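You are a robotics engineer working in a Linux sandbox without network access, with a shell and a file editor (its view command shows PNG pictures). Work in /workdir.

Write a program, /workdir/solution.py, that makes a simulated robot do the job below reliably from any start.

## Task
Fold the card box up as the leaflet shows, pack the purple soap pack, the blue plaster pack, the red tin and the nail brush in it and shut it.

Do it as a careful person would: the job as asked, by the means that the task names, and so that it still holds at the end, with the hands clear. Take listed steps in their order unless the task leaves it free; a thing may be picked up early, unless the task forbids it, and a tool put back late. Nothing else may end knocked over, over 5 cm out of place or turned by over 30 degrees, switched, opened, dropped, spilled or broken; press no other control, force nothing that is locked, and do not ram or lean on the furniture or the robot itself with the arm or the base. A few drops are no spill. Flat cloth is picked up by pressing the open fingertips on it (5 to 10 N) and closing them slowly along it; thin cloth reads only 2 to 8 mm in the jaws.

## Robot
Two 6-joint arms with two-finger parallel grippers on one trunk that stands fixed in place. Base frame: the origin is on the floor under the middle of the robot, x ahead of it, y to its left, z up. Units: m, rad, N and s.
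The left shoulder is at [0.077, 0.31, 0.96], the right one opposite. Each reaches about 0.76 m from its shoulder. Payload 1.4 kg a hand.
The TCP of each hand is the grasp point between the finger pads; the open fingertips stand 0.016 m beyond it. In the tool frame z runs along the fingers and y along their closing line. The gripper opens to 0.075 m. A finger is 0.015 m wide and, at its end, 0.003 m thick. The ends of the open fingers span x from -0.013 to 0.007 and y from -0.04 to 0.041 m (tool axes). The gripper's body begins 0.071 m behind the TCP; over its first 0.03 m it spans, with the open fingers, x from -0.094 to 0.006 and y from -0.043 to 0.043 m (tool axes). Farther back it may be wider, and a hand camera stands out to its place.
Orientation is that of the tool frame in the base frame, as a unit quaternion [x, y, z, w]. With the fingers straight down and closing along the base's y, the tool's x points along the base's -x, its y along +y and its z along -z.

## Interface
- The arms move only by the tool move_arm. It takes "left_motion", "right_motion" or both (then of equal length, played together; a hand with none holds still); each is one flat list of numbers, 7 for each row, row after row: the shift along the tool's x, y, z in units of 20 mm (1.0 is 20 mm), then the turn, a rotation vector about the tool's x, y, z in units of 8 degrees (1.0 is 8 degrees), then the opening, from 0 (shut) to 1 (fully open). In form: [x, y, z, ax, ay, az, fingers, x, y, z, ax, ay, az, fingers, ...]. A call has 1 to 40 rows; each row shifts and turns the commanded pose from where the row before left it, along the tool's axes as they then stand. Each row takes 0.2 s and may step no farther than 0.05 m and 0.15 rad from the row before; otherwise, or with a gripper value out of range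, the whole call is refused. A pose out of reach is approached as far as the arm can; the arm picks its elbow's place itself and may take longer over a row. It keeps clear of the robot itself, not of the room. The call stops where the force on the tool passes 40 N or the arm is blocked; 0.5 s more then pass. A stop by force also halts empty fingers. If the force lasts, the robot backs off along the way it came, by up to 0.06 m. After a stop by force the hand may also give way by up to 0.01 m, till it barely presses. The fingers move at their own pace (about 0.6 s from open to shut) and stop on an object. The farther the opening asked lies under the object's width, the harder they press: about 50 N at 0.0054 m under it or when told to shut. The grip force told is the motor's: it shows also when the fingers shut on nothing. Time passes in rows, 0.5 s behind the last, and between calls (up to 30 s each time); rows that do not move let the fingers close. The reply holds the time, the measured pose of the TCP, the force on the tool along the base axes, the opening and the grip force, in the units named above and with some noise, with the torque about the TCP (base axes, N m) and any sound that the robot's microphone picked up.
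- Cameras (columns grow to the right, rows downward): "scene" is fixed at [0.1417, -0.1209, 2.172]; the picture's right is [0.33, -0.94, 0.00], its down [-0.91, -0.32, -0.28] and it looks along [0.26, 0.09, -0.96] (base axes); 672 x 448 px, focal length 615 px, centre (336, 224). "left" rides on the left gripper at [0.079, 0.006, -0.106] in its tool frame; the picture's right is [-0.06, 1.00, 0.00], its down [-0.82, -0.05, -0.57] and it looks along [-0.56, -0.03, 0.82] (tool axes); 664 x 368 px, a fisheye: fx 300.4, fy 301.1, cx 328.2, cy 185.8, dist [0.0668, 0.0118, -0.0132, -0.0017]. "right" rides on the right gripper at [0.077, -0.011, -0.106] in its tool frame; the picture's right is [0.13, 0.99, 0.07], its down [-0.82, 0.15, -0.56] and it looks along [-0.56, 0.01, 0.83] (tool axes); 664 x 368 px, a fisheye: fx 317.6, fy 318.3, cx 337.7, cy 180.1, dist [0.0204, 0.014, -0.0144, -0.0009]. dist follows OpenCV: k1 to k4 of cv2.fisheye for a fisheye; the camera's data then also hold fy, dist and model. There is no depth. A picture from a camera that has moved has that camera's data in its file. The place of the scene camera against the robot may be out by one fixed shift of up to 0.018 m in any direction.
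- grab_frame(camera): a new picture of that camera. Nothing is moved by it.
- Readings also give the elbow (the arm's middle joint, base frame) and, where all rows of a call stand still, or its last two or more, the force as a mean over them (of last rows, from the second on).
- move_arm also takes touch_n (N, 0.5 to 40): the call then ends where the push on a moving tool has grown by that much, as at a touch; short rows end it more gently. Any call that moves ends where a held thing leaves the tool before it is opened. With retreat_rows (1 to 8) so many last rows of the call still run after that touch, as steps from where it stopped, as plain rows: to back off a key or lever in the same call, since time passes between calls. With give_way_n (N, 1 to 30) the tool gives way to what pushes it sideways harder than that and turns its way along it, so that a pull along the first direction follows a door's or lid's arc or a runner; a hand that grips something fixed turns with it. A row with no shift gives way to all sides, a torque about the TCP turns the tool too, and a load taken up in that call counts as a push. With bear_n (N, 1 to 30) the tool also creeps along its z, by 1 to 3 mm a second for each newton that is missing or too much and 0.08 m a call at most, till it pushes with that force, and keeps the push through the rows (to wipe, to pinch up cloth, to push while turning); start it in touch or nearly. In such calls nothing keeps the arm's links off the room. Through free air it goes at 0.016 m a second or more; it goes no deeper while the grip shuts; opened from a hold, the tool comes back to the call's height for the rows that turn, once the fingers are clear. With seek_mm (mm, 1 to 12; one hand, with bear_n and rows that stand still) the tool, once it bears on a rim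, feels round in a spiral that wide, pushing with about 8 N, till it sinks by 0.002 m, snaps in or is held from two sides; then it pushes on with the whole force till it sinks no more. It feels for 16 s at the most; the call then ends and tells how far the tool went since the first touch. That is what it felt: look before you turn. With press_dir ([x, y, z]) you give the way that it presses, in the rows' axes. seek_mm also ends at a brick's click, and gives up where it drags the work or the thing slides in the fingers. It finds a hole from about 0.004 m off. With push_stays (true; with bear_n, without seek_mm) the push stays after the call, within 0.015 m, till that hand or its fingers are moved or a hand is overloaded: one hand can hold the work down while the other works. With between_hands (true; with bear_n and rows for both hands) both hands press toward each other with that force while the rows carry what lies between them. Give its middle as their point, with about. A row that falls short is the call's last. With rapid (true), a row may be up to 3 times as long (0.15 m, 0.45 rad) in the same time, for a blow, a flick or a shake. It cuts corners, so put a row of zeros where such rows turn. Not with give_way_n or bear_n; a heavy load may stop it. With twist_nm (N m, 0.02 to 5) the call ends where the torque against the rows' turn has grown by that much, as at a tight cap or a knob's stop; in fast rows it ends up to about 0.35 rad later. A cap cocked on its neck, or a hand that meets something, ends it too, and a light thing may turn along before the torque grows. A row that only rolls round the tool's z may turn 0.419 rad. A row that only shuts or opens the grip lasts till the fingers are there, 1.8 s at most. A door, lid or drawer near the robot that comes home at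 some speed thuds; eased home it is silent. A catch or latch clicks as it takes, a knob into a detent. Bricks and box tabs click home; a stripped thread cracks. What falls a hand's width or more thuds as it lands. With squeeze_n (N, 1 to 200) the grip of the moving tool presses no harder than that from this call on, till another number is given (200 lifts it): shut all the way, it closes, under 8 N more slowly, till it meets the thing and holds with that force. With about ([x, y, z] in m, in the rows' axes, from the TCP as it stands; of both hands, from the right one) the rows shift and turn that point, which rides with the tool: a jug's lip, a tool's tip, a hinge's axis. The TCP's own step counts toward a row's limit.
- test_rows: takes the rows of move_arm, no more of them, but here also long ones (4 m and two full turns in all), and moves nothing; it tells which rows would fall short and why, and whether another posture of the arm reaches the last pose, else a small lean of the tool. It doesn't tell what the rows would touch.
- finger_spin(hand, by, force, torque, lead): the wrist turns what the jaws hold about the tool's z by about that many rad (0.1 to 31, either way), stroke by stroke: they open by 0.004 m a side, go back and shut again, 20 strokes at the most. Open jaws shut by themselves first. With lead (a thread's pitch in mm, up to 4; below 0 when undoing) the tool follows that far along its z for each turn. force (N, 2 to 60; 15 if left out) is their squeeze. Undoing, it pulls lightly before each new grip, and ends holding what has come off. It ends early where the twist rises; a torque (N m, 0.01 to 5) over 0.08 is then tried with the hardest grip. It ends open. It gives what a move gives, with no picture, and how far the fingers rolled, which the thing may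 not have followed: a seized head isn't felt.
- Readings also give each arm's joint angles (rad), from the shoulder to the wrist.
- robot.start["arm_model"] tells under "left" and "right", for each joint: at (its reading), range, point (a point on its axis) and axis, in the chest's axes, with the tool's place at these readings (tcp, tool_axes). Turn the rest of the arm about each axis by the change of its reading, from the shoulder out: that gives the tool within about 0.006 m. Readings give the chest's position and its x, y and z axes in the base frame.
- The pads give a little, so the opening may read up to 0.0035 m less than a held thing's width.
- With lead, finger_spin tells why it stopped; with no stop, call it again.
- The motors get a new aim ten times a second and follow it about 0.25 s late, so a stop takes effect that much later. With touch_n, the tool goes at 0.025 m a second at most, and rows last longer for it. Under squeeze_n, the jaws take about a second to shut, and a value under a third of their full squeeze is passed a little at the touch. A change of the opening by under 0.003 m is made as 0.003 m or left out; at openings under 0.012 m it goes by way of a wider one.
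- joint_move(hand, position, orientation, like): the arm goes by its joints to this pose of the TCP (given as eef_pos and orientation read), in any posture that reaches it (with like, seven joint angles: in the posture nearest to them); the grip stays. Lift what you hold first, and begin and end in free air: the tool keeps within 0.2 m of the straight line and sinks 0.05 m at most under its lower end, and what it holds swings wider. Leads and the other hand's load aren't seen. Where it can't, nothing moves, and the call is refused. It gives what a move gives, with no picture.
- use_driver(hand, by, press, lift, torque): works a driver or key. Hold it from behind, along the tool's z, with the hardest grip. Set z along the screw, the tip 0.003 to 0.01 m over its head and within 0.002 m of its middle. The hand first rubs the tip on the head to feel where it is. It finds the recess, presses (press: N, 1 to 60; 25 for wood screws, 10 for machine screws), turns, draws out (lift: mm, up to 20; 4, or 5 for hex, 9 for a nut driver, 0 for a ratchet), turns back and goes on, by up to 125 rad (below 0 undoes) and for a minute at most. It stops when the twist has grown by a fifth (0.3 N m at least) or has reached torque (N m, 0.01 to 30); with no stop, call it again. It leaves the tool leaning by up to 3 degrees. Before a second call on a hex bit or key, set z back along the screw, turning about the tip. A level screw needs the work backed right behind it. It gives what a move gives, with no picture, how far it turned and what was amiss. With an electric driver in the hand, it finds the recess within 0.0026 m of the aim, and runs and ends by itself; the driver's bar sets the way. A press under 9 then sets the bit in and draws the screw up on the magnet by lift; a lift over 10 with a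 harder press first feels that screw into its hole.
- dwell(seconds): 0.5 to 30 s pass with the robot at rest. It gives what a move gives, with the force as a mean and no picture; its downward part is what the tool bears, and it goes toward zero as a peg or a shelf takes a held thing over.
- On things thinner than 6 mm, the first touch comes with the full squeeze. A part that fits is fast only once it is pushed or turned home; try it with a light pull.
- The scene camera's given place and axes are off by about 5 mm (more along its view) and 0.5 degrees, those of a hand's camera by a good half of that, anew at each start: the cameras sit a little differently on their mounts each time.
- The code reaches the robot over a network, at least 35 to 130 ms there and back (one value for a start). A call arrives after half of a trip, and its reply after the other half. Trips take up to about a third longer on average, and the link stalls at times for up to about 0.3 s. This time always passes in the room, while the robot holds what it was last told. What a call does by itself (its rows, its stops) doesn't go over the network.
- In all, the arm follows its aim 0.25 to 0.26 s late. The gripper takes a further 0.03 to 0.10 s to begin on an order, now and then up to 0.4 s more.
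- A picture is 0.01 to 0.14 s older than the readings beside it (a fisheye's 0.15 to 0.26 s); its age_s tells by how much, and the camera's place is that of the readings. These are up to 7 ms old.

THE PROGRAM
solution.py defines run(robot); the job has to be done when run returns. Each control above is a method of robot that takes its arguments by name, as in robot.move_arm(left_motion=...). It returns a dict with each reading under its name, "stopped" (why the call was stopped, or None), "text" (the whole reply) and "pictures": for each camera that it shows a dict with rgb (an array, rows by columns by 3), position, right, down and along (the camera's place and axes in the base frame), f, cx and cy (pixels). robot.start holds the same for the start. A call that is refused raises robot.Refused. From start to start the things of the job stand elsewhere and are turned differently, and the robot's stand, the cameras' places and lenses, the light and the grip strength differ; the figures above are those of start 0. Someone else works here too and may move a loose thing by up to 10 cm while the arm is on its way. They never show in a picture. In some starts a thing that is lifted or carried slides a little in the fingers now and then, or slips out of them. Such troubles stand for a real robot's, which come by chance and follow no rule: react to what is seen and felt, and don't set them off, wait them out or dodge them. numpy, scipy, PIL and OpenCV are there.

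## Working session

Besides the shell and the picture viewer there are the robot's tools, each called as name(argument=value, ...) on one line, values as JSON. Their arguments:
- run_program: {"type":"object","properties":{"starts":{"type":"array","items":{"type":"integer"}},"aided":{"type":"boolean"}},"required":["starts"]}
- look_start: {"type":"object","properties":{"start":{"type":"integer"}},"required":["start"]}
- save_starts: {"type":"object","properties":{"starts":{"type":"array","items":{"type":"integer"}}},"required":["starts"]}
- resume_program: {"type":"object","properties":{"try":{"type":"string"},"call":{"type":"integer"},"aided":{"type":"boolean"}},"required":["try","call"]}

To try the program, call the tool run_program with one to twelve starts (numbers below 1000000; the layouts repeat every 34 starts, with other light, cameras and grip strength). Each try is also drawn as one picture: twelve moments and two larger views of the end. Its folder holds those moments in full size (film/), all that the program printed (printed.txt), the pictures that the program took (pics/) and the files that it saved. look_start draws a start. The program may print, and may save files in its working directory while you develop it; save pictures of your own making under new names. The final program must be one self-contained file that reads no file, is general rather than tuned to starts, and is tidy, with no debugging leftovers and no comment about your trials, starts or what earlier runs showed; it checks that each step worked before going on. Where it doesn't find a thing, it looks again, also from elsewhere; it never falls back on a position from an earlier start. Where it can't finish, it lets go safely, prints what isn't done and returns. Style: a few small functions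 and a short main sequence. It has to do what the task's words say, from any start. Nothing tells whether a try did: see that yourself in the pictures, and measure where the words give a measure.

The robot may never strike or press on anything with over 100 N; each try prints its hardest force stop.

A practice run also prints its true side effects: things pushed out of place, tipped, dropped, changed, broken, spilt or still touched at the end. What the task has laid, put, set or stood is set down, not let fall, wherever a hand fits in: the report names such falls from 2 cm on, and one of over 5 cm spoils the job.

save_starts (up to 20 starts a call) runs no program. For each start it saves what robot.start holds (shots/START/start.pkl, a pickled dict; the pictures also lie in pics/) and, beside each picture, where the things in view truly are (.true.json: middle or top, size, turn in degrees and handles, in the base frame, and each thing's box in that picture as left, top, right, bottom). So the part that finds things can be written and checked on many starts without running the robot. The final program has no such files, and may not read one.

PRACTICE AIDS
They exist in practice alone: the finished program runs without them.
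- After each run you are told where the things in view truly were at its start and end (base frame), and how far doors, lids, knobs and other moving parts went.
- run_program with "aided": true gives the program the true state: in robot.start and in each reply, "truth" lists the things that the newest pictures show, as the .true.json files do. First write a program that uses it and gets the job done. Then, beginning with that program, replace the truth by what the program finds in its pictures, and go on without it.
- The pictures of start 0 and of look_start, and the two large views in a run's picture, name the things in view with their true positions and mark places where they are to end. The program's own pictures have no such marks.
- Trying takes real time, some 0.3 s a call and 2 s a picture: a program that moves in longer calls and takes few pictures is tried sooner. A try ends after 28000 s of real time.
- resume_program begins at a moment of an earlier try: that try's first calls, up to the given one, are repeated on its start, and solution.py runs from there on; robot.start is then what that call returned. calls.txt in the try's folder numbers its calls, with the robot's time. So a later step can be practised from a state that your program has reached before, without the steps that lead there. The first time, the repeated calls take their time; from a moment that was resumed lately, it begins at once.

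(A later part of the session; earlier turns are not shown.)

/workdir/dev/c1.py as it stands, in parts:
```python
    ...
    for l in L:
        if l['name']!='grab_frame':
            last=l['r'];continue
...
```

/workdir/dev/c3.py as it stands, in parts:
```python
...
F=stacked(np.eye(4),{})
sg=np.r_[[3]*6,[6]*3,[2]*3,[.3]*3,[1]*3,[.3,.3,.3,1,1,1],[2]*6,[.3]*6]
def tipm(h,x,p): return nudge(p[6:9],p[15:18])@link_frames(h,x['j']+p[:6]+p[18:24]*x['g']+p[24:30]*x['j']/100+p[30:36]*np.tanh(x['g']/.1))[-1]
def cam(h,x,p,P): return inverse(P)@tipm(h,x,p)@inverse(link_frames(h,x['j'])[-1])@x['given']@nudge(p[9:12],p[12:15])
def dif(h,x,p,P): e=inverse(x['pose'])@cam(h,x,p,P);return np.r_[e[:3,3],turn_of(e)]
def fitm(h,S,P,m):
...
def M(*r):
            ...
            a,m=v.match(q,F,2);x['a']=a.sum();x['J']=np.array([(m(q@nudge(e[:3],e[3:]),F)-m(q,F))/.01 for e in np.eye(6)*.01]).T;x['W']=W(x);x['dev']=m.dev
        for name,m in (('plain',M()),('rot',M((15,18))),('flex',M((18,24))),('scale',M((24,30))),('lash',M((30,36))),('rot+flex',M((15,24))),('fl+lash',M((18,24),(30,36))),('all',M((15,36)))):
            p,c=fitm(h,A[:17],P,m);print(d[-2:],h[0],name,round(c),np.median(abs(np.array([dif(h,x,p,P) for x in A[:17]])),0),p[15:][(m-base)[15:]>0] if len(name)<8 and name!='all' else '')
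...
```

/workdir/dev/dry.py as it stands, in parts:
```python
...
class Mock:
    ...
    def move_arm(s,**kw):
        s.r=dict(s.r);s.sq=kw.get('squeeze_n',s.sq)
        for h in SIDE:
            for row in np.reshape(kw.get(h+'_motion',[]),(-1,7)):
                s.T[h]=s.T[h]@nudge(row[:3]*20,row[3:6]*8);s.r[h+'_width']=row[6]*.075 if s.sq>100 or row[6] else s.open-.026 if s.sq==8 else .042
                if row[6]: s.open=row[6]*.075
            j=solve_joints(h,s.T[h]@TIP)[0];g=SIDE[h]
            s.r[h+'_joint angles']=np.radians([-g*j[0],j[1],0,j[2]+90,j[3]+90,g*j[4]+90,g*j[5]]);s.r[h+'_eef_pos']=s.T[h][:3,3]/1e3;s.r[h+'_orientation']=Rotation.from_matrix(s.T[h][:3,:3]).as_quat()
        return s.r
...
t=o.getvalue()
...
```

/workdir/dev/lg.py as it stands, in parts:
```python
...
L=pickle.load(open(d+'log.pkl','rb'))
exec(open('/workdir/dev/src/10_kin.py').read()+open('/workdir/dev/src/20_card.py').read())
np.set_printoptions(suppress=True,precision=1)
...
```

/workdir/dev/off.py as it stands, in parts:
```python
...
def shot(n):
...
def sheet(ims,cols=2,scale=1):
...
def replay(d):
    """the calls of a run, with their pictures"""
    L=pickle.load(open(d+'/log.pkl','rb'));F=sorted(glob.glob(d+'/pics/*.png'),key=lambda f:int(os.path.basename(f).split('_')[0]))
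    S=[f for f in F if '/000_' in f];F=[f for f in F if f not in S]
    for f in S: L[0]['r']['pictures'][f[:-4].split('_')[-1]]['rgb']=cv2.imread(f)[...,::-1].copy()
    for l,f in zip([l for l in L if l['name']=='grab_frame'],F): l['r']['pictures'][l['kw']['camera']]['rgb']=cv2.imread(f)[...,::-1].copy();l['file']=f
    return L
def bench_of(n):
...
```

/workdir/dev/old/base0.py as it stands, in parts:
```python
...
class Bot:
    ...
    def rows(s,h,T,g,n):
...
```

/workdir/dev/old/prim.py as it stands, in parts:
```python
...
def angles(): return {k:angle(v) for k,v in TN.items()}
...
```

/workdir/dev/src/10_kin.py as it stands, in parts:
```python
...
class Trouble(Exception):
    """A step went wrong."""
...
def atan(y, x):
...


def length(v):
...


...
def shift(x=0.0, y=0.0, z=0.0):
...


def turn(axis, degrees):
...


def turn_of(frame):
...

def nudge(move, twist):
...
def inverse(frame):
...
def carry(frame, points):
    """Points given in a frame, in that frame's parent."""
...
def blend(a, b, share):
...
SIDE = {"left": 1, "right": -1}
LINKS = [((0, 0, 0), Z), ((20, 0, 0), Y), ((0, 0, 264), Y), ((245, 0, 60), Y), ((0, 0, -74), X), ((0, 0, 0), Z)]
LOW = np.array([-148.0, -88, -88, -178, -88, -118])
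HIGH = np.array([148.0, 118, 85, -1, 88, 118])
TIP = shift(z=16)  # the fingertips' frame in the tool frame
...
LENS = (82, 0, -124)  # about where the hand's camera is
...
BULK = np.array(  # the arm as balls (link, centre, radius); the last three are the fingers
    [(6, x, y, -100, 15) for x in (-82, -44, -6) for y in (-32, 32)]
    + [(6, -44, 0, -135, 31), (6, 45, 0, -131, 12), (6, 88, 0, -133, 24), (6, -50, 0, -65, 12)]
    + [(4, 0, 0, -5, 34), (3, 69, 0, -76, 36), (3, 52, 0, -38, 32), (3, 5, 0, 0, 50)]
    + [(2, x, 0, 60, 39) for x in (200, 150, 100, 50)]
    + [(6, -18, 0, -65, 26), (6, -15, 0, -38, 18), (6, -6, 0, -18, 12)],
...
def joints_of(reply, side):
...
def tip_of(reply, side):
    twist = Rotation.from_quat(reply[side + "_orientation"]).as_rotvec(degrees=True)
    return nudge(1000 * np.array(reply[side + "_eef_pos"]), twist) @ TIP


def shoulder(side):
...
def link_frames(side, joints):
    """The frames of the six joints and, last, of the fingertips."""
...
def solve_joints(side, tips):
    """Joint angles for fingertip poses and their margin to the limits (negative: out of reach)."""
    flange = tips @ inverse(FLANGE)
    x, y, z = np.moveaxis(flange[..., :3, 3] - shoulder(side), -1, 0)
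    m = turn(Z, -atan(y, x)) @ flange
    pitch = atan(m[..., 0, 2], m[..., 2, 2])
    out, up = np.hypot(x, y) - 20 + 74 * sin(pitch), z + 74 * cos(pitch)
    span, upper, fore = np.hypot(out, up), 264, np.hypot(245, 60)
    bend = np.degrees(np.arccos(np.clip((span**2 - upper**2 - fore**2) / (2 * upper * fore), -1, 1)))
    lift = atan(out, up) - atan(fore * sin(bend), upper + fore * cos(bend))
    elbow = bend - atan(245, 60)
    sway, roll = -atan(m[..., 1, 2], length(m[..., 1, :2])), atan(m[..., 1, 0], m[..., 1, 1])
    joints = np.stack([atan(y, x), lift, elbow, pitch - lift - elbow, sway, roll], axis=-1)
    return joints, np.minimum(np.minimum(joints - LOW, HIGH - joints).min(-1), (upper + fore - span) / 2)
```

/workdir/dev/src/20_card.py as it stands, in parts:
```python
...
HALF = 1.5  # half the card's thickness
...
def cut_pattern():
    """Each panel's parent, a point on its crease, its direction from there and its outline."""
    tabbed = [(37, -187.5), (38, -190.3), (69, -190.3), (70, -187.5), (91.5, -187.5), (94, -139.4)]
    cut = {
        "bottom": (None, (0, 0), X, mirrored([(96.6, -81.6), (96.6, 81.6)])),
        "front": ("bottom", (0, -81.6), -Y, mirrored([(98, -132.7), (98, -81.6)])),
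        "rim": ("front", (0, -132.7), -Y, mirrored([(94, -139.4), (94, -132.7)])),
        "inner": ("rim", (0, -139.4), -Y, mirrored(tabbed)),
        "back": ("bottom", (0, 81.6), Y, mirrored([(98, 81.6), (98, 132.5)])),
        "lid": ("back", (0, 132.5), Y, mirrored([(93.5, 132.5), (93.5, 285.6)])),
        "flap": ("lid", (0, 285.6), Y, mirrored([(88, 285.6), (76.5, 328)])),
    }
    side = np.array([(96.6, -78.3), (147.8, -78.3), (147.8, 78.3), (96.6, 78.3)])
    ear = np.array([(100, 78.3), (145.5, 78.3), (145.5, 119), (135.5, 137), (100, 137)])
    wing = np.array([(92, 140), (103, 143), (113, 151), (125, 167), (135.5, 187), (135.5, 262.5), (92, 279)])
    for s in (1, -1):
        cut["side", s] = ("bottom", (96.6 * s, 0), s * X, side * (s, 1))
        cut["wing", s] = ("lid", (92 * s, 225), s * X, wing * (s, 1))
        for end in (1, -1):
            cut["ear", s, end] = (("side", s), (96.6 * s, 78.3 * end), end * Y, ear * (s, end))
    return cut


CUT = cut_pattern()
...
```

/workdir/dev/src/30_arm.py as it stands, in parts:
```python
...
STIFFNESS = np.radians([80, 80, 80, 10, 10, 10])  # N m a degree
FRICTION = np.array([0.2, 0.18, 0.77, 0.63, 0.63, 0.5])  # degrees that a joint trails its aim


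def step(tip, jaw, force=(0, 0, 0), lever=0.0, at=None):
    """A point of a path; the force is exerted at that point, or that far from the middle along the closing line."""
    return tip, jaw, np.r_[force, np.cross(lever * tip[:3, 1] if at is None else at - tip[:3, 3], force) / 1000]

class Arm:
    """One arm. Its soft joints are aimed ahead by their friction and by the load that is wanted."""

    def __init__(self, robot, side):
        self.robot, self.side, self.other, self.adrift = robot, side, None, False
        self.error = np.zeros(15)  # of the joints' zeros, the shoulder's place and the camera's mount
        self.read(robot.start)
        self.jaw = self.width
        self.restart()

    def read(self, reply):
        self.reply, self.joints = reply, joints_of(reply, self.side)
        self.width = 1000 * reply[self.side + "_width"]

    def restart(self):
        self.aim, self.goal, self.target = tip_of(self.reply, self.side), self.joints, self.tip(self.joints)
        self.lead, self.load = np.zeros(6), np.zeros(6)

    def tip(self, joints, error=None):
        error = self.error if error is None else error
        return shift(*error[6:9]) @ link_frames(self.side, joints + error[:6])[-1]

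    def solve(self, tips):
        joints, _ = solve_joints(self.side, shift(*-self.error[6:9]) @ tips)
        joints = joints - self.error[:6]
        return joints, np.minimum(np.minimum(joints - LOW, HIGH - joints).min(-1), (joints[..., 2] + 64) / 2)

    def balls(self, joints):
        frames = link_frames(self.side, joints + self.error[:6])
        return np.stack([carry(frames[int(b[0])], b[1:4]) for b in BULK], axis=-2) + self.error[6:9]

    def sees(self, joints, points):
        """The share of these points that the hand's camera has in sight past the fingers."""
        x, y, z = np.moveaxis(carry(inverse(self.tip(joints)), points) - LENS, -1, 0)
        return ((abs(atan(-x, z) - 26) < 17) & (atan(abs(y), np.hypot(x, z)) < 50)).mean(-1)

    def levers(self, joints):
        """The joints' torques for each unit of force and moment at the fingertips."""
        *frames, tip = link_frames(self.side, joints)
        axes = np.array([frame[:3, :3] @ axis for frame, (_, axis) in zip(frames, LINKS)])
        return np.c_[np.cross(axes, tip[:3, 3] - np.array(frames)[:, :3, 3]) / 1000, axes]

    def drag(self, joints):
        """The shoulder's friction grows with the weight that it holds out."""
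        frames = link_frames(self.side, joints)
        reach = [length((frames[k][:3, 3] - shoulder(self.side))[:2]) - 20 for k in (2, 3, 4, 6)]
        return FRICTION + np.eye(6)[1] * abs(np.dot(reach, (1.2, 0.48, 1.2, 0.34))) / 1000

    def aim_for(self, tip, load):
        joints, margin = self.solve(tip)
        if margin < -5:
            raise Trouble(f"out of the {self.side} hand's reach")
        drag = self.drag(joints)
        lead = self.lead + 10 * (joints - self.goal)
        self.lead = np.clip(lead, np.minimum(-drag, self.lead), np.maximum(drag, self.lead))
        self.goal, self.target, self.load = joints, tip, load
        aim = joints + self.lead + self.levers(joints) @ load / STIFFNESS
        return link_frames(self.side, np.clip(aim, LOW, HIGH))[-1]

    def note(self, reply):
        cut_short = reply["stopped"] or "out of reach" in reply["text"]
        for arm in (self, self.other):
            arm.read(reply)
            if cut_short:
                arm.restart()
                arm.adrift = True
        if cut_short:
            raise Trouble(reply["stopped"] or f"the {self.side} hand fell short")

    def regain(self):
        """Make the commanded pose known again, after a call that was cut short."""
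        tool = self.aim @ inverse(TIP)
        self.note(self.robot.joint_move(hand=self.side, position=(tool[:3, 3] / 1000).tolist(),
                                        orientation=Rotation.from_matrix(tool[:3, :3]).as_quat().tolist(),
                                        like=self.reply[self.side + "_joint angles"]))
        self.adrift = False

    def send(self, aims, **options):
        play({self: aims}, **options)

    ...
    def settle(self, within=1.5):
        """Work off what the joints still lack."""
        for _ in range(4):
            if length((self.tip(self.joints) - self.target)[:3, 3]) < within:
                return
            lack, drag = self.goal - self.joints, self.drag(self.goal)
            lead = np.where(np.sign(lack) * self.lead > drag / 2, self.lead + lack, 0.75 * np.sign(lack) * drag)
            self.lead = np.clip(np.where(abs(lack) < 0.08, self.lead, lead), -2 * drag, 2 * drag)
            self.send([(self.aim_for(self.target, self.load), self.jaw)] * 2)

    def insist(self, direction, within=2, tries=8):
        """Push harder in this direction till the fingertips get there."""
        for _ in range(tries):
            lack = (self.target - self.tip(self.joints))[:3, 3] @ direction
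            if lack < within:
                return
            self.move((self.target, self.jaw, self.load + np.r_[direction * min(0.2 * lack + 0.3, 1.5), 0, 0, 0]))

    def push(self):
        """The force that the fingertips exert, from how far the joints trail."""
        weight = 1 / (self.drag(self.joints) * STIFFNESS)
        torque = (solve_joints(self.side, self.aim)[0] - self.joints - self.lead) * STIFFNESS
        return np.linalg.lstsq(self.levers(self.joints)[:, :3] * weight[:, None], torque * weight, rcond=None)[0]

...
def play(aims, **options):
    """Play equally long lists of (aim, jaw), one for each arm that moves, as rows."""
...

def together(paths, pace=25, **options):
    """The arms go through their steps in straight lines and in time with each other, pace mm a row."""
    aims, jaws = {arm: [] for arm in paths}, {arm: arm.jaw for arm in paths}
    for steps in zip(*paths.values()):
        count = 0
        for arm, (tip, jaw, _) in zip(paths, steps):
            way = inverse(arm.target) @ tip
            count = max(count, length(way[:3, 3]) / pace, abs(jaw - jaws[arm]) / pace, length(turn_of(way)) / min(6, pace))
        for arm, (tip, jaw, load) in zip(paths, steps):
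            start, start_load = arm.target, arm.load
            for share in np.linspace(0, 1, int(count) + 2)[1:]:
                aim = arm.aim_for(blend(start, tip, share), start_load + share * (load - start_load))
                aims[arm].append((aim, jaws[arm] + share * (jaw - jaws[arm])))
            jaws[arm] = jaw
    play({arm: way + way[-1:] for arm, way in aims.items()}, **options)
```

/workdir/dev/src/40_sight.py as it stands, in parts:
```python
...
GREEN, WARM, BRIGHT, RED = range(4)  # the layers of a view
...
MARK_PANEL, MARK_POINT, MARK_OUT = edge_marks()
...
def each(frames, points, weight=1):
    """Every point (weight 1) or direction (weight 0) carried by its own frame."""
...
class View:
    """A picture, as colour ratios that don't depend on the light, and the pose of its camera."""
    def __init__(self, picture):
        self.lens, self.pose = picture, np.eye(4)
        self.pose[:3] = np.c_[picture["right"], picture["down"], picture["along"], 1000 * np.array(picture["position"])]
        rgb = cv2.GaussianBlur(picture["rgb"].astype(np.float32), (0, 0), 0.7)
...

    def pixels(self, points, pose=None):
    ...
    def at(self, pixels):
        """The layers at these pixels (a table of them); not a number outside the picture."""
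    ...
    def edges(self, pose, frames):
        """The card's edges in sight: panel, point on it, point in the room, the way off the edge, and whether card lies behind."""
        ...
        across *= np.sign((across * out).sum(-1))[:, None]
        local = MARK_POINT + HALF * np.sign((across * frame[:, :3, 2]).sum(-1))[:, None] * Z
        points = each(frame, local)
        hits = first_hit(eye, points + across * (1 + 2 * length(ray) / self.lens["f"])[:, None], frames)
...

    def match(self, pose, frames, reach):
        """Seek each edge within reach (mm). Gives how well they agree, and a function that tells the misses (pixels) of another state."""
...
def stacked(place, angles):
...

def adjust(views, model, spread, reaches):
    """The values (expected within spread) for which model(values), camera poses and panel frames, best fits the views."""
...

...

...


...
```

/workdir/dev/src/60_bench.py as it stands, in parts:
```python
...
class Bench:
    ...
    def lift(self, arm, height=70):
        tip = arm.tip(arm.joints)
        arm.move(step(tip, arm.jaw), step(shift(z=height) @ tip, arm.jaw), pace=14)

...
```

```bash
cd /workdir/dev; cat > c4.py <<'E'
from c3 import *
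# linear analysis of edge residuals with per-view pose eliminated
names=list(CUT);rows=[];keys={}
for d in sorted(glob.glob('/workdir/runs/070_*')):
    P,D=pickle.load(open(d+'/cal.pkl','rb'))
    for x in D:
        if 'dev' not in x or x['a']<70: continue
        v=View(pic(x['f']));q=x['pose'];e=v.match(q,F,2)[1].dev;ok=(e['trust']>.9)&(abs(e['offset'])<1.5)&~e['inner']
        pts,n,mid=e['points'][ok],e['normal'][ok],e['middle'][ok];D1=lambda px:((px-mid)*n).sum(-1)
        J=np.array([D1(v.pixels(pts,q@nudge(k[:3],k[3:])))*100 for k in np.eye(6)*.01]).T
        idx=[np.argmin(length(MARK_POINT[:,:2]-l[:2])+1e3*(MARK_PANEL!=p)) for l,p in zip(e['local'][ok],e['panel'][ok])]
        out=each(F[MARK_PANEL[idx]],MARK_OUT[idx],0);cols={}
        dn=D1(v.pixels(pts+out))
        for i,(p,o) in enumerate(zip(e['panel'][ok],out)):
            nm=names[p];nm=nm if isinstance(nm,str) else nm[0]+str(nm[2:])
            cols.setdefault((nm,round(atan(o[1],abs(o[0]))),round(abs(pts[i]@o))),np.zeros(len(pts)))[i]=dn[i]
        cols['px']=np.ones(len(pts));dz=D1(v.pixels(pts+Z));cols['near z']=dz*(pts[:,2]<0)
        c=d[-2:]+x['c'][0];r=mid-(v.lens['cx'],v.lens['cy'])
        cols[c+' f%']=(r*n).sum(-1)/100;cols[c+' cx']=n[:,0];cols[c+' cy']=n[:,1];cols[c+' k%']=(r*n).sum(-1)/100*(length(r)/300)**2;cols[c+' asp%']=r[:,1]*n[:,1]/100
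        N=np.eye(len(pts))-J@np.linalg.pinv(J)
        for k in cols: keys.setdefault(k,len(keys))
        rows.append(({k:N@c for k,c in cols.items()},N@e['offset'][ok]))
A=np.vstack([np.array([c.get(k,0*r) for k in keys]).T for c,r in rows]);r=np.concatenate([r for c,r in rows])
C=inverse(A.T@A/.3**2+np.eye(len(keys)));s=C@A.T@r/.3**2;print(r.std(),(r-A@s).std())
print('; '.join(f"{k} {s[i]:.2f}±{C[i,i]**.5:.2f}" for k,i in sorted(keys.items(),key=str)))
E
python3 c4.py
```

```text
0.2845049008651795 0.24013180808198234
37l asp% -0.18±0.04; 37l cx -1.25±0.29; 37l cy -0.93±0.32; 37l f% -0.54±0.06; 37l k% -0.09±0.04; 37r asp% -0.15±0.05; 37r cx 1.08±0.34; 37r cy 0.13±0.25; 37r f% 0.16±0.06; 37r k% -0.01±0.04; 39l asp% -0.12±0.04; 39l cx -0.55±0.30; 39l cy 0.23±0.31; 39l f% 0.20±0.11; 39l k% -0.14±0.05; 39r asp% -0.18±0.05; 39r cx 0.94±0.41; 39r cy -1.01±0.39; 39r f% -0.48±0.10; 39r k% -0.29±0.05; 44l asp% -0.01±0.05; 44l cx 1.82±0.28; 44l cy -1.36±0.25; 44l f% 0.41±0.07; 44l k% -0.39±0.04; 44r asp% -0.30±0.04; 44r cx -0.95±0.34; 44r cy 1.14±0.27; 44r f% 0.15±0.07; 44r k% -0.08±0.05; near z -0.00±0.00; px 0.04±0.02; ('back', 90, 132) 0.00±0.00; ('ear(-1,)', -29, 185) -0.00±0.00; ('ear(-1,)', -90, 137) -0.00±0.00; ('ear(-1,)', 0, 100) -0.00±0.00; ('ear(-1,)', 0, 145) -0.00±0.00; ('ear(-1,)', 90, 78) -0.01±0.00; ('ear(1,)', -90, 78) -0.01±0.00; ('ear(1,)', 0, 100) -0.00±0.00; ('ear(1,)', 0, 145) -0.00±0.00; ('ear(1,)', 29, 185) -0.00±0.00; ('ear(1,)', 90, 137) -0.00±0.00; ('flap', 15, 160) 0.00±0.00; ('flap', 90, 328) -0.00±0.00; ('front', -90, 133) -0.00±0.00; ('front', 0, 98) -0.00±0.00; ('inner', -3, 101) -0.00±0.00; ('inner', -90, 187) -0.00±0.00; ('inner', -90, 190) -0.00±0.00; ('lid', 0, 93) -0.00±0.00; ('lid', 90, 286) -0.00±0.00; ('rim', -90, 139) -0.00±0.00; ('side()',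 -90, 78) -0.00±0.00; ('side()', 0, 148) -0.00±0.00; ('side()', 90, 78) -0.00±0.00; ('wing()', -28, 33) -0.00±0.00; ('wing()', -37, 0) -0.00±0.00; ('wing()', -51, 47) -0.00±0.00; ('wing()', -75, 111) -0.00±0.00; ('wing()', 0, 135) -0.00±0.00; ('wing()', 69, 293) -0.00±0.00
```

```bash
cd /workdir/dev; sed -i 's/v.pixels(pts+out))/v.pixels(pts+out,q))/; s/v.pixels(pts+Z))/v.pixels(pts+Z,q))/' c4.py; python3 c4.py
```

```text
0.2845049008651795 0.20202767829704535
37l asp% -0.13±0.04; 37l cx -0.11±0.29; 37l cy -0.38±0.30; 37l f% -0.04±0.06; 37l k% -0.11±0.04; 37r asp% -0.09±0.05; 37r cx 0.86±0.35; 37r cy 0.28±0.24; 37r f% 0.12±0.06; 37r k% -0.01±0.04; 39l asp% -0.08±0.04; 39l cx -0.02±0.30; 39l cy 1.55±0.28; 39l f% 0.31±0.08; 39l k% -0.18±0.05; 39r asp% -0.12±0.05; 39r cx -0.33±0.41; 39r cy 0.21±0.37; 39r f% -0.04±0.06; 39r k% -0.14±0.05; 44l asp% 0.01±0.05; 44l cx 0.81±0.29; 44l cy -0.02±0.25; 44l f% 0.09±0.07; 44l k% -0.08±0.04; 44r asp% -0.08±0.04; 44r cx -0.06±0.34; 44r cy 0.40±0.27; 44r f% 0.21±0.07; 44r k% -0.05±0.05; near z 1.05±0.05; px 0.03±0.03; ('back', 90, 132) 1.36±0.18; ('ear(-1,)', -29, 185) -0.76±0.16; ('ear(-1,)', -90, 137) -0.07±0.19; ('ear(-1,)', 0, 100) 0.62±0.08; ('ear(-1,)', 0, 145) -0.16±0.10; ('ear(-1,)', 90, 78) 2.65±0.69; ('ear(1,)', -90, 78) 3.14±0.65; ('ear(1,)', 0, 100) 0.43±0.08; ('ear(1,)', 0, 145) -0.14±0.10; ('ear(1,)', 29, 185) -0.31±0.12; ('ear(1,)', 90, 137) 0.61±0.17; ('flap', 15, 160) -0.61±0.10; ('flap', 90, 328) 0.74±0.21; ('front', -90, 133) 1.00±0.20; ('front', 0, 98) -0.22±0.10; ('inner', -3, 101) -0.51±0.07; ('inner', -90, 187) -0.44±0.22; ('inner', -90, 190) -0.31±0.22; ('lid', 0, 93) -0.50±0.07; ('lid', 90, 286) 1.05±0.19; ('rim', -90, 139) 4.03±0.33; ('side()', -90, 78) 1.63±0.19; ('side()', 0, 148) -0.58±0.10; ('side()', 90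, 78) 1.89±0.17; ('wing()', -28, 33) -0.34±0.08; ('wing()', -37, 0) -0.03±0.09; ('wing()', -51, 47) 0.30±0.11; ('wing()', -75, 111) 0.35±0.14; ('wing()', 0, 135) -0.64±0.09; ('wing()', 69, 293) 0.43±0.19
```

```bash
cd /workdir/dev; python3 - <<'E'
p='/workdir/dev/src/40_sight.py';s=open(p).read()
s=s.replace("""        local = MARK_POINT + HALF * np.sign((across * frame[:, :3, 2]).sum(-1))[:, None] * Z
""","""        local = MARK_POINT + np.where((across * frame[:, :3, 2]).sum(-1) > 0, HALF, frame[:, 2, 2] - HALF)[:, None] * Z
""")
open(p,'w').write(s)
p='/workdir/dev/src/20_card.py';s=open(p).read()
s=s.replace("(91.5, -187.5), (94, -139.4)]","(91, -187.5), (93.5, -139.4)]").replace("[(94, -139.4), (94, -132.7)]","[(93.5, -139.4), (93.5, -132.7)]")
s=s.replace("(93.5, 132.5), (93.5, 285.6)","(93, 132.5), (93, 285.6)").replace("[(88, 285.6), (76.5, 328)]","[(87.3, 285.6), (75.7, 328.4)]").replace("147.8","147.2").replace("(98, ","(97.8, ")
s=s.replace("[(100, 78.3), (145.5, 78.3), (145.5, 119), (135.5, 137), (100, 137)]","[(99.5, 78.3), (145.3, 78.3), (145.3, 118.3), (134.8, 137.3), (99.5, 137.3)]")
s=s.replace("(125, 167), (135.5, 187), (135.5, 262.5), (92, 279)","(125, 167), (134.9, 186.5), (134.9, 262.8), (92, 279)")
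open(p,'w').write(s)
E
sed -i "s/(('plain',M()),('rot',M((15,18))),('flex',M((18,24))),('scale',M((24,30))),('lash',M((30,36))),('rot+flex',M((15,24))),('fl+lash',M((18,24),(30,36))),('all',M((15,36))))/(('plain',M()),('rot',M((15,18))),('flex',M((18,24))),('r+flex',M((15,24))),('r+scale',M((15,18),(24,30))),('all',M((15,36))))/" c3.py; python3 c3.py re
```

```text
37 l plain 141 [2.04 1.38 0.88 0.16 0.21 0.16] []
37 l rot 76 [0.57 0.78 0.68 0.12 0.2  0.09] [ 0.35 -1.03]
37 l flex 126 [1.46 1.28 0.87 0.15 0.13 0.15] [ 0.    0.04  0.14  0.32 -0.02  0.  ]
37 l r+flex 58 [0.7  0.63 0.58 0.07 0.15 0.07] [ 0.12 -1.27 -0.    0.03  0.09  0.37  0.78  0.  ]
37 l r+scale 55 [0.47 0.75 0.77 0.06 0.1  0.06] [ 0.1  -1.37 -0.33 -0.35 -0.7  -0.65 -0.64 -0.09]
37 l all 47 [0.26 0.51 0.46 0.07 0.09 0.05] 
37 r plain 154 [1.46 1.78 1.26 0.32 0.18 0.13] []
37 r rot 83 [1.08 0.8  0.78 0.13 0.14 0.07] [-0.44 -0.68]
37 r flex 131 [1.42 1.37 0.98 0.31 0.08 0.15] [ 0.    0.07  0.02  0.35 -0.    0.  ]
37 r r+flex 64 [1.22 0.5  0.7  0.08 0.12 0.09] [-0.3  -0.9   0.    0.04  0.04  0.31  0.78  0.  ]
37 r r+scale 52 [0.71 0.44 0.75 0.1  0.13 0.04] [-0.27 -0.97 -0.31 -0.37 -0.83 -0.72 -0.67 -0.15]
37 r all 46 [0.79 0.28 0.43 0.05 0.12 0.05] 
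39 l plain 255 [1.23 1.42 1.32 0.46 0.3  0.2 ] []
39 l rot 131 [1.   0.79 0.91 0.18 0.21 0.11] [ 0.51 -1.33]
39 l flex 233 [1.5  1.58 1.19 0.33 0.27 0.25] [0.   0.11 0.   0.53 0.41 0.  ]
39 l r+flex 96 [0.65 0.42 0.78 0.13 0.18 0.1 ] [ 0.29 -1.55 -0.    0.06  0.1   0.47  1.17  0.  ]
39 l r+scale 100 [0.46 0.86 0.66 0.15 0.12 0.11] [ 0.25 -1.55 -0.05  0.09 -0.77 -0.77 -0.83 -0.11]
39 l all 84 [0.49 0.48 0.55 0.12 0.11 0.07] 
39 r plain 92 [1.   1.24 0.33 0.23 0.13 0.09] []
39 r rot 79 [0.92 0.79 0.37 0.15 0.16 0.07] [-0.37  0.  ]
39 r flex 63 [0.98 0.89 0.6  0.08 0.13 0.11] [0.   0.06 0.08 0.3  0.5  0.  ]
39 r r+flex 58 [0.79 0.76 0.61 0.07 0.14 0.09] [-0.19 -0.07  0.    0.05  0.09  0.26  0.37  0.  ]
39 r r+scale 37 [0.77 0.57 0.43 0.08 0.1  0.05] [-0.15 -0.18 -0.59 -0.45 -0.99 -0.91 -0.5  -0.12]
39 r all 32 [0.65 0.54 0.36 0.1  0.09 0.06] 
44 l plain 107 [1.33 0.79 0.65 0.24 0.24 0.16] []
44 l rot 92 [0.89 0.9  0.51 0.18 0.26 0.12] [ 0.12 -0.41]
44 l flex 80 [1.34 0.75 0.42 0.18 0.25 0.15] [-0.    0.06  0.05  0.33  0.63  0.  ]
44 l r+flex 64 [1.12 0.61 0.71 0.11 0.2  0.06] [-0.18 -0.53 -0.    0.06  0.05  0.35  1.1   0.  ]
44 l r+scale 54 [0.57 0.64 0.51 0.11 0.2  0.06] [-0.22 -0.59 -0.24 -0.15 -1.   -0.93 -0.88 -0.08]
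44 l all 47 [0.38 0.48 0.46 0.07 0.14 0.06] 
44 r plain 110 [1.12 0.54 0.83 0.08 0.15 0.2 ] []
44 r rot 94 [0.76 0.56 0.91 0.14 0.17 0.1 ] [-0.35 -0.18]
44 r flex 70 [0.84 0.76 0.53 0.16 0.16 0.1 ] [-0.    0.08  0.04  0.46  0.56  0.  ]
44 r r+flex 57 [0.62 0.74 0.52 0.13 0.11 0.1 ] [-0.06 -0.43 -0.    0.06  0.03  0.45  0.98  0.  ]
44 r r+scale 54 [0.38 0.76 0.61 0.08 0.11 0.1 ] [-0.1  -0.4  -0.52 -0.15 -0.78 -0.77 -0.57  0.04]
44 r all 40 [0.42 0.49 0.44 0.09 0.08 0.06] 
```

```bash
cd /workdir/dev; cat > c5.py <<'E'
from c3 import *
SETS=[]
for d in sorted(glob.glob('/workdir/runs/070_*')):
    P,D=pickle.load(open(d+'/cal.pkl','rb'));L=pickle.load(open(d+'/log.pkl','rb'));T={h:tip_of(L[0]['r'],h)@inverse(TIP) for h in SIDE};k=0;dr={h:np.zeros(6) for h in SIDE};J={h:joints_of(L[0]['r'],h) for h in SIDE}
    for l in L:
        kw=l['kw']
        if l['name']=='joint_move': T[kw['hand']]=nudge(np.array(kw['position'])*1e3,Rotation.from_quat(kw['orientation']).as_rotvec(degrees=True))
        for h in SIDE:
            for row in np.reshape(kw.get(h+'_motion',[]),(-1,7)):
                T[h]=T[h]@nudge(row[:3]*20,row[3:6]*8);j=solve_joints(h,T[h]@TIP)[0];dr[h]=np.clip(dr[h]+(j-J[h]),-1,1);J[h]=j
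        if l['name']=='grab_frame':
            x=D[k];k+=1
            if x['c']!='scene': x['dir']=dr[x['c']];x['aim']=J[x['c']]
    SETS+=[(h,P,[x for x in D if x['c']==h]) for h in SIDE]
def bent(x,c): return dict(x,j=x['j'],dj=c[:6]*x['g']+c[6:12]*x['dir']+c[12:18]*x['j']/100+c[18:24]*np.tanh(x['g']/.1))
def dif2(h,x,p,P,c):
    p=p.copy();p[:6]+=bent(x,c)['dj'];return dif(h,x,p,P)
m=M((15,18));p0=[fitm(h,A[:17],P,m)[0] for h,P,A in SETS]
# linearise
Js=[];rs=[]
for i,((h,P,A),p) in enumerate(zip(SETS,p0)):
    f=lambda q,c:np.ravel([x['W']@dif2(h,x,p+np.r_[q*sg[:18],np.zeros(18)],P,c) for x in A[:17]]);r=f(np.zeros(18),np.zeros(24))
    Jb=np.zeros((len(r)+18,108+24));Jb[:-18,18*i:18*i+18]=np.array([(f(e*.01,np.zeros(24))-r)*100 for e in np.eye(18)]).T;Jb[-18:,18*i:18*i+18]=np.eye(18)
    Jb[:-18,108:]=np.array([(f(np.zeros(18),e*.01)-r)*100 for e in np.eye(24)]).T;Js.append(Jb);rs.append(np.r_[r,p[:18]/sg[:18]])
Jm=np.vstack(Js);r=np.concatenate(rs)
for name,on in (('none',(0,0,0,0)),('dir',(0,1,0,0)),('scale',(0,0,1,0)),('flex+dir',(1,1,0,0)),('flex+scale',(1,0,1,0)),('all',(1,1,1,1)),('flex',(1,0,0,0))):
    mm=np.r_[np.ones(108),np.repeat(on,6)];w=np.ones(len(r))
    for _ in range(8):
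        B=Jm*mm*w[:,None];s=-np.linalg.solve(B.T@B+np.diag(np.r_[np.zeros(108),np.ones(24)]),B.T@(r*w));e=r+Jm@s;w=(1+e**2)**-.25
    print(name,round((np.sqrt(1+e**2)-1).sum()),s[108:][mm[108:]>0])
c=s[108:]
for i,((h,P,A),p) in enumerate(zip(SETS,p0)):
    p[:18]+=s[18*i:18*i+18]*sg[:18];print(p[:18])
    for x in A[17:21]+A[22:25:2]:
        e=dif2(h,x,p,P,c);q=p.copy();q[:6]+=bent(x,c)['dj'];Tm=inverse(P)@tipm(h,x,q);Tv=x['pose']@inverse(cam(h,x,q,P))@Tm
        if i in(0,3,4): print('  ',int(x['a']),'model',Tm[:3,3].round(1),'seen',Tv[:3,3].round(1),turn_of(inverse(Tm)@Tv),'tau',((x['aim']-x['j'])*STIFFNESS)[1:4].round(1))
E
python3 c5.py
```

```text
none 555 []
dir 402 [-0.18 -0.04 -0.07 -0.09 -0.11 -0.07]
scale 371 [-0.37 -0.25 -0.84 -0.78 -0.67 -0.08]
flex+dir 263 [-0.    0.05  0.04  0.37  0.83 -0.   -0.17 -0.07 -0.04 -0.04 -0.05 -0.05]
flex+scale 347 [-0.    0.03 -0.03  0.49 -0.28 -0.   -0.35 -0.33 -0.62 -0.15 -0.86 -0.08]
all 224 [-0.    0.04 -0.01  0.24 -0.68 -0.   -0.15 -0.06 -0.02 -0.04 -0.05 -0.05 -0.1  -0.3  -0.52 -0.29 -0.66 -0.03 -0.   -0.02  0.29  0.11  0.18 -0.  ]
flex 406 [-0.    0.05  0.06  0.37  0.89 -0.  ]
[ 0.93  0.3  -0.01  0.48 -0.66  1.19 20.67  2.87 -4.09  0.56  1.49 -5.65  0.15 -0.06 -0.15  0.06 -1.28 -0.88]
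   126 model [  2.5 164.5 124.7] seen [  3.7 165.5 124.6] [ 0.16 -0.2  -0.05] tau [ 2.2 -2.2 -0.1]
   115 model [-39.8 245.4  22. ] seen [-39.4 246.3  22.3] [ 0.07 -0.01 -0.26] tau [ 2.3 -0.1 -0.1]
   112 model [-40.5 247.   -0.4] seen [-40.1 248.1   1. ] [ 0.07 -0.04 -0.22] tau [ 4.2  1.  -0.4]
   111 model [-41.4 246.9  -1.3] seen [-40.5 247.7   0.5] [ 0.05 -0.13 -0.27] tau [ 6.1  1.9 -0.6]
   91 model [-40.8 243.4  22.8] seen [-41.7 242.8  23.7] [-0.09  0.02  0.05] tau [ 1.9  0.6 -0.1]
   75 model [-46.6 251.3  -1.4] seen [-47.3 249.6   1.3] [ 0.29  0.27 -0.11] tau [ 6.1  2.2 -0.2]
[-0.91 -0.39  0.47 -2.03  1.48  0.97  7.56 -4.79 -3.52  2.45  0.04 -6.54  0.01 -0.07 -0.19 -0.29 -0.93  0.53]
[ 0.7   0.56  0.66  3.32 -0.41 -1.15 39.25  5.81 -6.44 -1.02 -2.6   6.28 -0.35 -0.32 -0.12  0.34 -1.48 -0.87]
[ 0.02 -0.96  0.58 -2.95  1.43 -2.08 -3.72 -0.54 -0.38  1.62  2.5   0.2  -0.68  0.03 -0.03 -0.07 -0.23 -0.55]
   91 model [  9.4 253.7  79.1] seen [  6.1 253.8  79.5] [-0.17  0.04  0.08] tau [ 1.8  0.7 -0.3]
   99 model [ 45.9 236.   23.7] seen [ 44.4 237.   24.7] [-0.02  0.1   0.15] tau [ 1.3  1.2 -0.2]
   104 model [ 46.5 238.2   1.2] seen [ 45.6 238.7   2.6] [-0.02  0.08  0.12] tau [ 3.4  1.2 -0.4]
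   104 model [ 47.  238.3   0.5] seen [ 45.7 238.7   2.2] [-0.03  0.01  0.16] tau [ 4.9  1.9 -0.6]
   85 model [ 46.1 237.9  25.6] seen [ 44.9 237.6  26.9] [-0.09  0.03  0.31] tau [ 0.9  1.3 -0.1]
   74 model [ 51.4 247.9   1. ] seen [ 49.  247.1   2.3] [0.27 0.17 0.14] tau [ 4.7  2.2 -0.2]
[-0.43 -0.81  0.59 -3.28  1.11 -1.17  0.04 -2.25 -0.49  1.48  1.85  2.85  0.07  0.25  0.08 -0.14 -0.5  -0.12]
   134 model [-128.  -202.2  191.8] seen [-128.  -200.4  187.8] [-0.08 -0.21  0.26] tau [-1.9 -1.5 -0.2]
   99 model [-37.5 236.9  24.5] seen [-38.7 236.1  25. ] [-0.04 -0.22  0.15] tau [ 1.7  1.  -0.1]
   92 model [-39.4 237.2   0.9] seen [-40.8 236.3   1.8] [-0.07 -0.21  0.1 ] tau [ 3.6  1.5 -0.4]
   92 model [-39.8 237.7   0.2] seen [-41.  236.6   1.5] [-0.04 -0.23  0.12] tau [ 5.3  2.4 -0.6]
   67 model [-38.8 236.2  28.2] seen [-40.2 234.7  28.6] [ 0.14 -0.08  0.28] tau [ 1.3  1.5 -0.2]
   62 model [-48.9 237.4   0.6] seen [-49.9 235.    2. ] [0.47 0.13 0.25] tau [ 4.8  2.6 -0.1]
[ 0.14 -0.39  0.12 -3.57  0.73 -1.24 -4.06 -0.4  -0.2  -0.91 -1.88  5.98 -0.09  0.06  0.14 -0.1  -0.41 -0.56]
```

```bash
cd /workdir/dev
cp -r src old/src1; python3 - <<'E'
p='/workdir/dev/src/30_arm.py';s=open(p).read()
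a=s.index('class Arm:');b=s.index('    def note(self, reply):')
s=s[:a]+'''class Arm:
    """One arm. Its soft joints are aimed ahead by their friction and by the load that is wanted."""

    def __init__(self, robot, side):
        self.robot, self.side, self.other, self.adrift = robot, side, None, True
        self.zero, self.base, self.mount = np.zeros(6), np.eye(4), np.eye(4)  # errors of the readings, the stand and the camera's place
        self.restart(robot.start)
        self.jaw = self.width

    def correct(self, errors):
        self.zero, self.mount = errors[:6], nudge(errors[12:15], errors[15:])
        self.base = nudge(shoulder(self.side) + errors[6:9], errors[9:12]) @ shift(*-shoulder(self.side))

    def read(self, reply):
        self.reply, self.motors, self.width = reply, joints_of(reply, self.side), 1000 * reply[self.side + "_width"]
        self.joints = self.motors + self.slack(self.motors)

    def restart(self, reply):
        self.lead, self.load = np.zeros(6), np.zeros(6)
        self.read(reply)
        self.aim, self.goal = tip_of(reply, self.side), self.joints

    def tip(self, joints):
        return self.base @ link_frames(self.side, joints + self.zero)[-1]

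    @property
    def pose(self):
        return self.tip(self.joints)

    @property
    def target(self):
        return self.tip(self.goal)

    def solve(self, tips):
        joints = solve_joints(self.side, inverse(self.base) @ tips) - self.zero
        return joints, np.minimum(np.minimum(joints - LOW, HIGH - joints).min(-1), (joints[..., 2] + 64) / 2)

    def balls(self, joints):
        frames = link_frames(self.side, joints + self.zero)
        return carry(self.base, np.stack([carry(frames[int(b[0])], b[1:4]) for b in BULK], axis=-2))

    def sees(self, joints, points):
        """The share of these points that the hand's camera has in sight past the fingers."""
        x, y, z = np.moveaxis(carry(inverse(self.tip(joints)), points) - LENS, -1, 0)
        return ((abs(atan(-x, z) - 26) < 17) & (atan(abs(y), np.hypot(x, z)) < 50)).mean(-1)

    def levers(self, joints, at=(0, 0, 0)):
        """The joints' torques for each unit of force and moment at this point of the hand."""
        *frames, tip = link_frames(self.side, joints)
        axes = np.array([frame[:3, :3] @ axis for frame, (_, axis) in zip(frames, LINKS)])
        return np.c_[np.cross(axes, carry(tip, at) - np.array(frames)[:, :3, 3]) / 1000, axes]

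    def slack(self, joints):
        """How far the links stand off their motors: by their weight, by the play in the gears and by the load."""
        sag = SAG * self.levers(joints, (-44, 0, -112))[:, 2]
        return -sag - PLAY * np.clip(self.lead / FRICTION, -1, 1) - FLEX * (self.levers(joints) @ self.load)

    def drag(self, joints):
        """The shoulder's friction grows with the weight that it holds out."""
        frames = link_frames(self.side, joints)
        reach = [length((frames[k][:3, 3] - shoulder(self.side))[:2]) - 20 for k in (2, 3, 4, 6)]
        return FRICTION + np.eye(6)[1] * abs(np.dot(reach, (1.2, 0.48, 1.2, 0.34))) / 1000

    def aim_for(self, tip, load):
        joints = self.solve(tip)[0]
        drag = self.drag(joints)
        self.lead = np.clip(self.lead + 10 * (joints - self.goal), np.minimum(-drag, self.lead), np.maximum(drag, self.lead))
        self.goal, self.load = joints, load
        aim = joints - self.slack(joints) + self.lead + self.levers(joints) @ load / STIFFNESS
        return link_frames(self.side, np.clip(aim, LOW, HIGH))[-1]

'''+s[b:]
s=s.replace('''            arm.read(reply)
            if cut_short:
                arm.restart()
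                arm.adrift = True
''','''            (arm.restart if cut_short else arm.read)(reply)
            arm.adrift |= bool(cut_short)
''')
s=s.replace("self.tip(self.joints) - self.target","self.pose - self.target").replace("self.target - self.tip(self.joints)","self.target - self.pose")
s=s.replace("solve_joints(self.side, self.aim)[0] - self.joints - self.lead","solve_joints(self.side, self.aim) - self.motors - self.lead")
s=s.replace('''  # degrees that a joint trails its aim
''','''  # degrees that a joint trails its aim
PLAY = np.array([0.17, 0.07, 0.04, 0.04, 0.05, 0.05])  # degrees that a link trails its motor
FLEX = np.array([0.05, 0.05, 0.05, 0.37, 0.37, 0.37])  # degrees a N m
SAG = np.array([0, 1.4, 0.8, 3.7, 5.7, 0])  # degrees for each metre that a joint holds the hand out
''')
a=s.index('def together(')
s=s[:a]+'''def together(paths, pace=25, **options):
    """The arms go through their steps in straight lines and in time with each other, pace mm a row."""
    fine = {arm: [(arm.target, arm.jaw, arm.load)] for arm in paths}
    for steps in zip(*paths.values()):
        count = 0
        for way, (tip, jaw, _) in zip(fine.values(), steps):
            gap = inverse(way[-1][0]) @ tip
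            count = max(count, length(gap[:3, 3]) / pace, abs(jaw - way[-1][1]) / pace, length(turn_of(gap)) / min(6, pace))
        for way, (tip, jaw, load) in zip(fine.values(), steps):
            tip0, jaw0, load0 = way[-1]
            way += [(blend(tip0, tip, k), jaw0 + k * (jaw - jaw0), load0 + k * (load - load0)) for k in np.linspace(0, 1, int(count) + 2)[1:]]
    for arm, way in fine.items():
        if arm.solve(np.array([tip for tip, _, _ in way[1:]]))[1].min() < -5.5:
            raise Trouble(f"out of the {arm.side} hand's reach")
    play({arm: [(arm.aim_for(tip, load), jaw) for tip, jaw, load in way[1:] + way[-1:]] for arm, way in fine.items()}, **options)
'''
open(p,'w').write(s)
p='/workdir/dev/src/10_kin.py';s=open(p).read()
s=s.replace('"""Joint angles for fingertip poses and their margin to the limits (negative: out of reach)."""','"""Joint angles for fingertip poses; the arm is stretched toward those out of reach."""')
s=s.replace('''    joints = np.stack([atan(y, x), lift, elbow, pitch - lift - elbow, sway, roll], axis=-1)
    return joints, np.minimum(np.minimum(joints - LOW, HIGH - joints).min(-1), (upper + fore - span) / 2)''','''    return np.stack([atan(y, x), lift, elbow, pitch - lift - elbow, sway, roll], axis=-1)''')
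open(p,'w').write(s)
import glob
for p in glob.glob('/workdir/dev/src/[67]*.py'):
    s=open(p).read().replace('arm.tip(arm.joints)','arm.pose');open(p,'w').write(s)
p='/workdir/dev/dry.py';s=open(p).read().replace('s.T[h]@TIP)[0]','s.T[h]@TIP)');open(p,'w').write(s)

p='/workdir/dev/src/40_sight.py';s=open(p).read()
a=s.index('def adjust(')
s=s[:a]+'''def agreement(views, place, angles, reach=4):
    frames = stacked(place, angles)
    return sum(view.match(view.pose, frames, reach)[0].sum() for view in views)


def adjust(views, model, spread, reaches):
    """The values (expected within spread) for which model(values), camera poses and panel frames, best fits the views; their covariance."""
    values = np.zeros(len(spread))
    for reach in reaches:
        poses, frames = model(values * spread)
        matches = [view.match(pose, frames, reach)[1] for view, pose in zip(views, poses)]

        def misses(values):
            poses, frames = model(values * spread)
            return np.concatenate([2 * match(pose, frames) for match, pose in zip(matches, poses)] + [values])

        fit = least_squares(misses, values, max_nfev=5)
        values = fit.x
    return values * spread, inverse(fit.jac.T @ fit.jac) * np.outer(spread, spread)


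def search(probes, place, spans, steps, contrast):
    """The place, within spans of x, y and turn from this one, where the probes (a view, points inside, points outside) show most contrast."""

    def score(places):
        pairs = [[view.at(view.pixels(carry(places, points))) for points in pair] for view, *pair in probes if len(pair[0])]
        return sum(np.clip(np.nan_to_num(contrast(a - b)), -0.3, 1).mean(-1) for a, b in pairs)

    spans, steps = np.array(spans, float), np.array(steps, float)
    for _ in range(3):
        dx, dy, yaw = np.array(list(product(*(np.arange(-span, span + 1e-3, gap) for span, gap in zip(spans, steps))))).T
        places = shift(dx, dy) @ place @ turn(Z, yaw)
        scores = np.concatenate([score(part) for part in np.array_split(places, len(places) // 1000 + 1)])
        place, spans, steps = places[np.argmax(scores)], np.minimum(spans, 1.5 * steps), steps / 2
    return place


def seek_card(views, place, angles, spans, gap):
    """A rough search for the blank, folded by these angles."""
    probes = []
    for view in views:
        *_, points, across, inner = view.edges(inverse(place) @ view.pose, stacked(np.eye(4), angles))
        probes.append((view, *((points + way * gap * across)[~inner][::3] for way in (-0.7, 0.7))))
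    return search(probes, place, spans, (gap, gap, 0.3 * gap), lambda d: np.minimum(-d[..., GREEN] / 0.15, d[..., WARM] / 0.25))


def align(view, place):
    """From one view of the flat blank near this place: how many edge points agree, the camera's pose against the blank, its covariance."""
    pose, flat = inverse(place) @ view.pose, stacked(np.eye(4), {})
    values, doubt = adjust([view], lambda v: ([pose @ nudge(v[:3], v[3:])], flat), np.repeat((20.0, 4), 3), (30, 16, 8, 4, 2))
    pose = pose @ nudge(values[:3], values[3:])
    return view.match(pose, flat, 2)[0].sum(), pose, doubt


# ---------------------------------------------------------------- the table

SHEET = turn(Y, -63)  # the leaflet's face from its foot: x up the page, y across it
PAGE = np.array([[0, -210, -60], [297, 210, 0]])


class Table:
    """The table's front edge and the leaflet that stands on it."""

    def __init__(self, views, height):
        def border(inset):
            up, across = np.linspace(inset, 297 - inset, 12), np.linspace(inset - 210, 210 - inset, 16)
            return carry(SHEET, [(x, y, 0) for x, y in [*product(up, across[[0, -1]]), *product(up[[0, -1]], across)]])

        self.leaflet = search([(view, border(7), border(-10)) for view in views], shift(700, 0, height), (220, 300, 48), (12, 12, 4),
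                              lambda d: np.minimum(-d[..., GREEN], 0.2 + d[..., BRIGHT]) / 0.2)
        line = np.linspace(-550 * Y, 450 * Y, 80)
        self.edge = search([(view, line + 8 * X, line - 16 * X) for view in views], shift(270, 0, height), (150, 0, 20), (10, 1, 2),
                           lambda d: np.minimum(d[..., GREEN], 0.2 + d[..., BRIGHT]) / 0.2)

    def distance(self, points):
        """How far these points are from the leaflet."""
        local = carry(inverse(self.leaflet @ SHEET), points)
        return length(local - np.clip(local, *PAGE))
'''
open(p,'w').write(s)
E
python3 - <<'E'
from off import *
ims=[]
for n in range(0,34,3):
    s,T=shot(n);t=T['card box'];P=shift(*1000*np.array(t['centre']))@turn(Z,t['yaw']);b=bench_of(n)
    V=[View(p) for p in s['pictures'].values()]
    for v in V: v.pose=P@align(v,seek_card([v],P,{},(60,60,12),20))[1]
    for k,it in b.items.items():
      if k=='brush' or n%9==0:
        v=min(V[1:],key=lambda v:length(v.pose[:3,3]-it.place[:3,3]))
        for v in (V[0],v):
            g=np.mgrid[-70:70,-70:70,11:12][...,0].transpose(1,2,0)+it.place[:3,3];ims.append(cv2.remap(v.lens['rgb'][...,::-1].copy(),v.pixels(g).astype(np.float32),None,1))
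sheet(ims,10)
E
```

```text
(no output)
```

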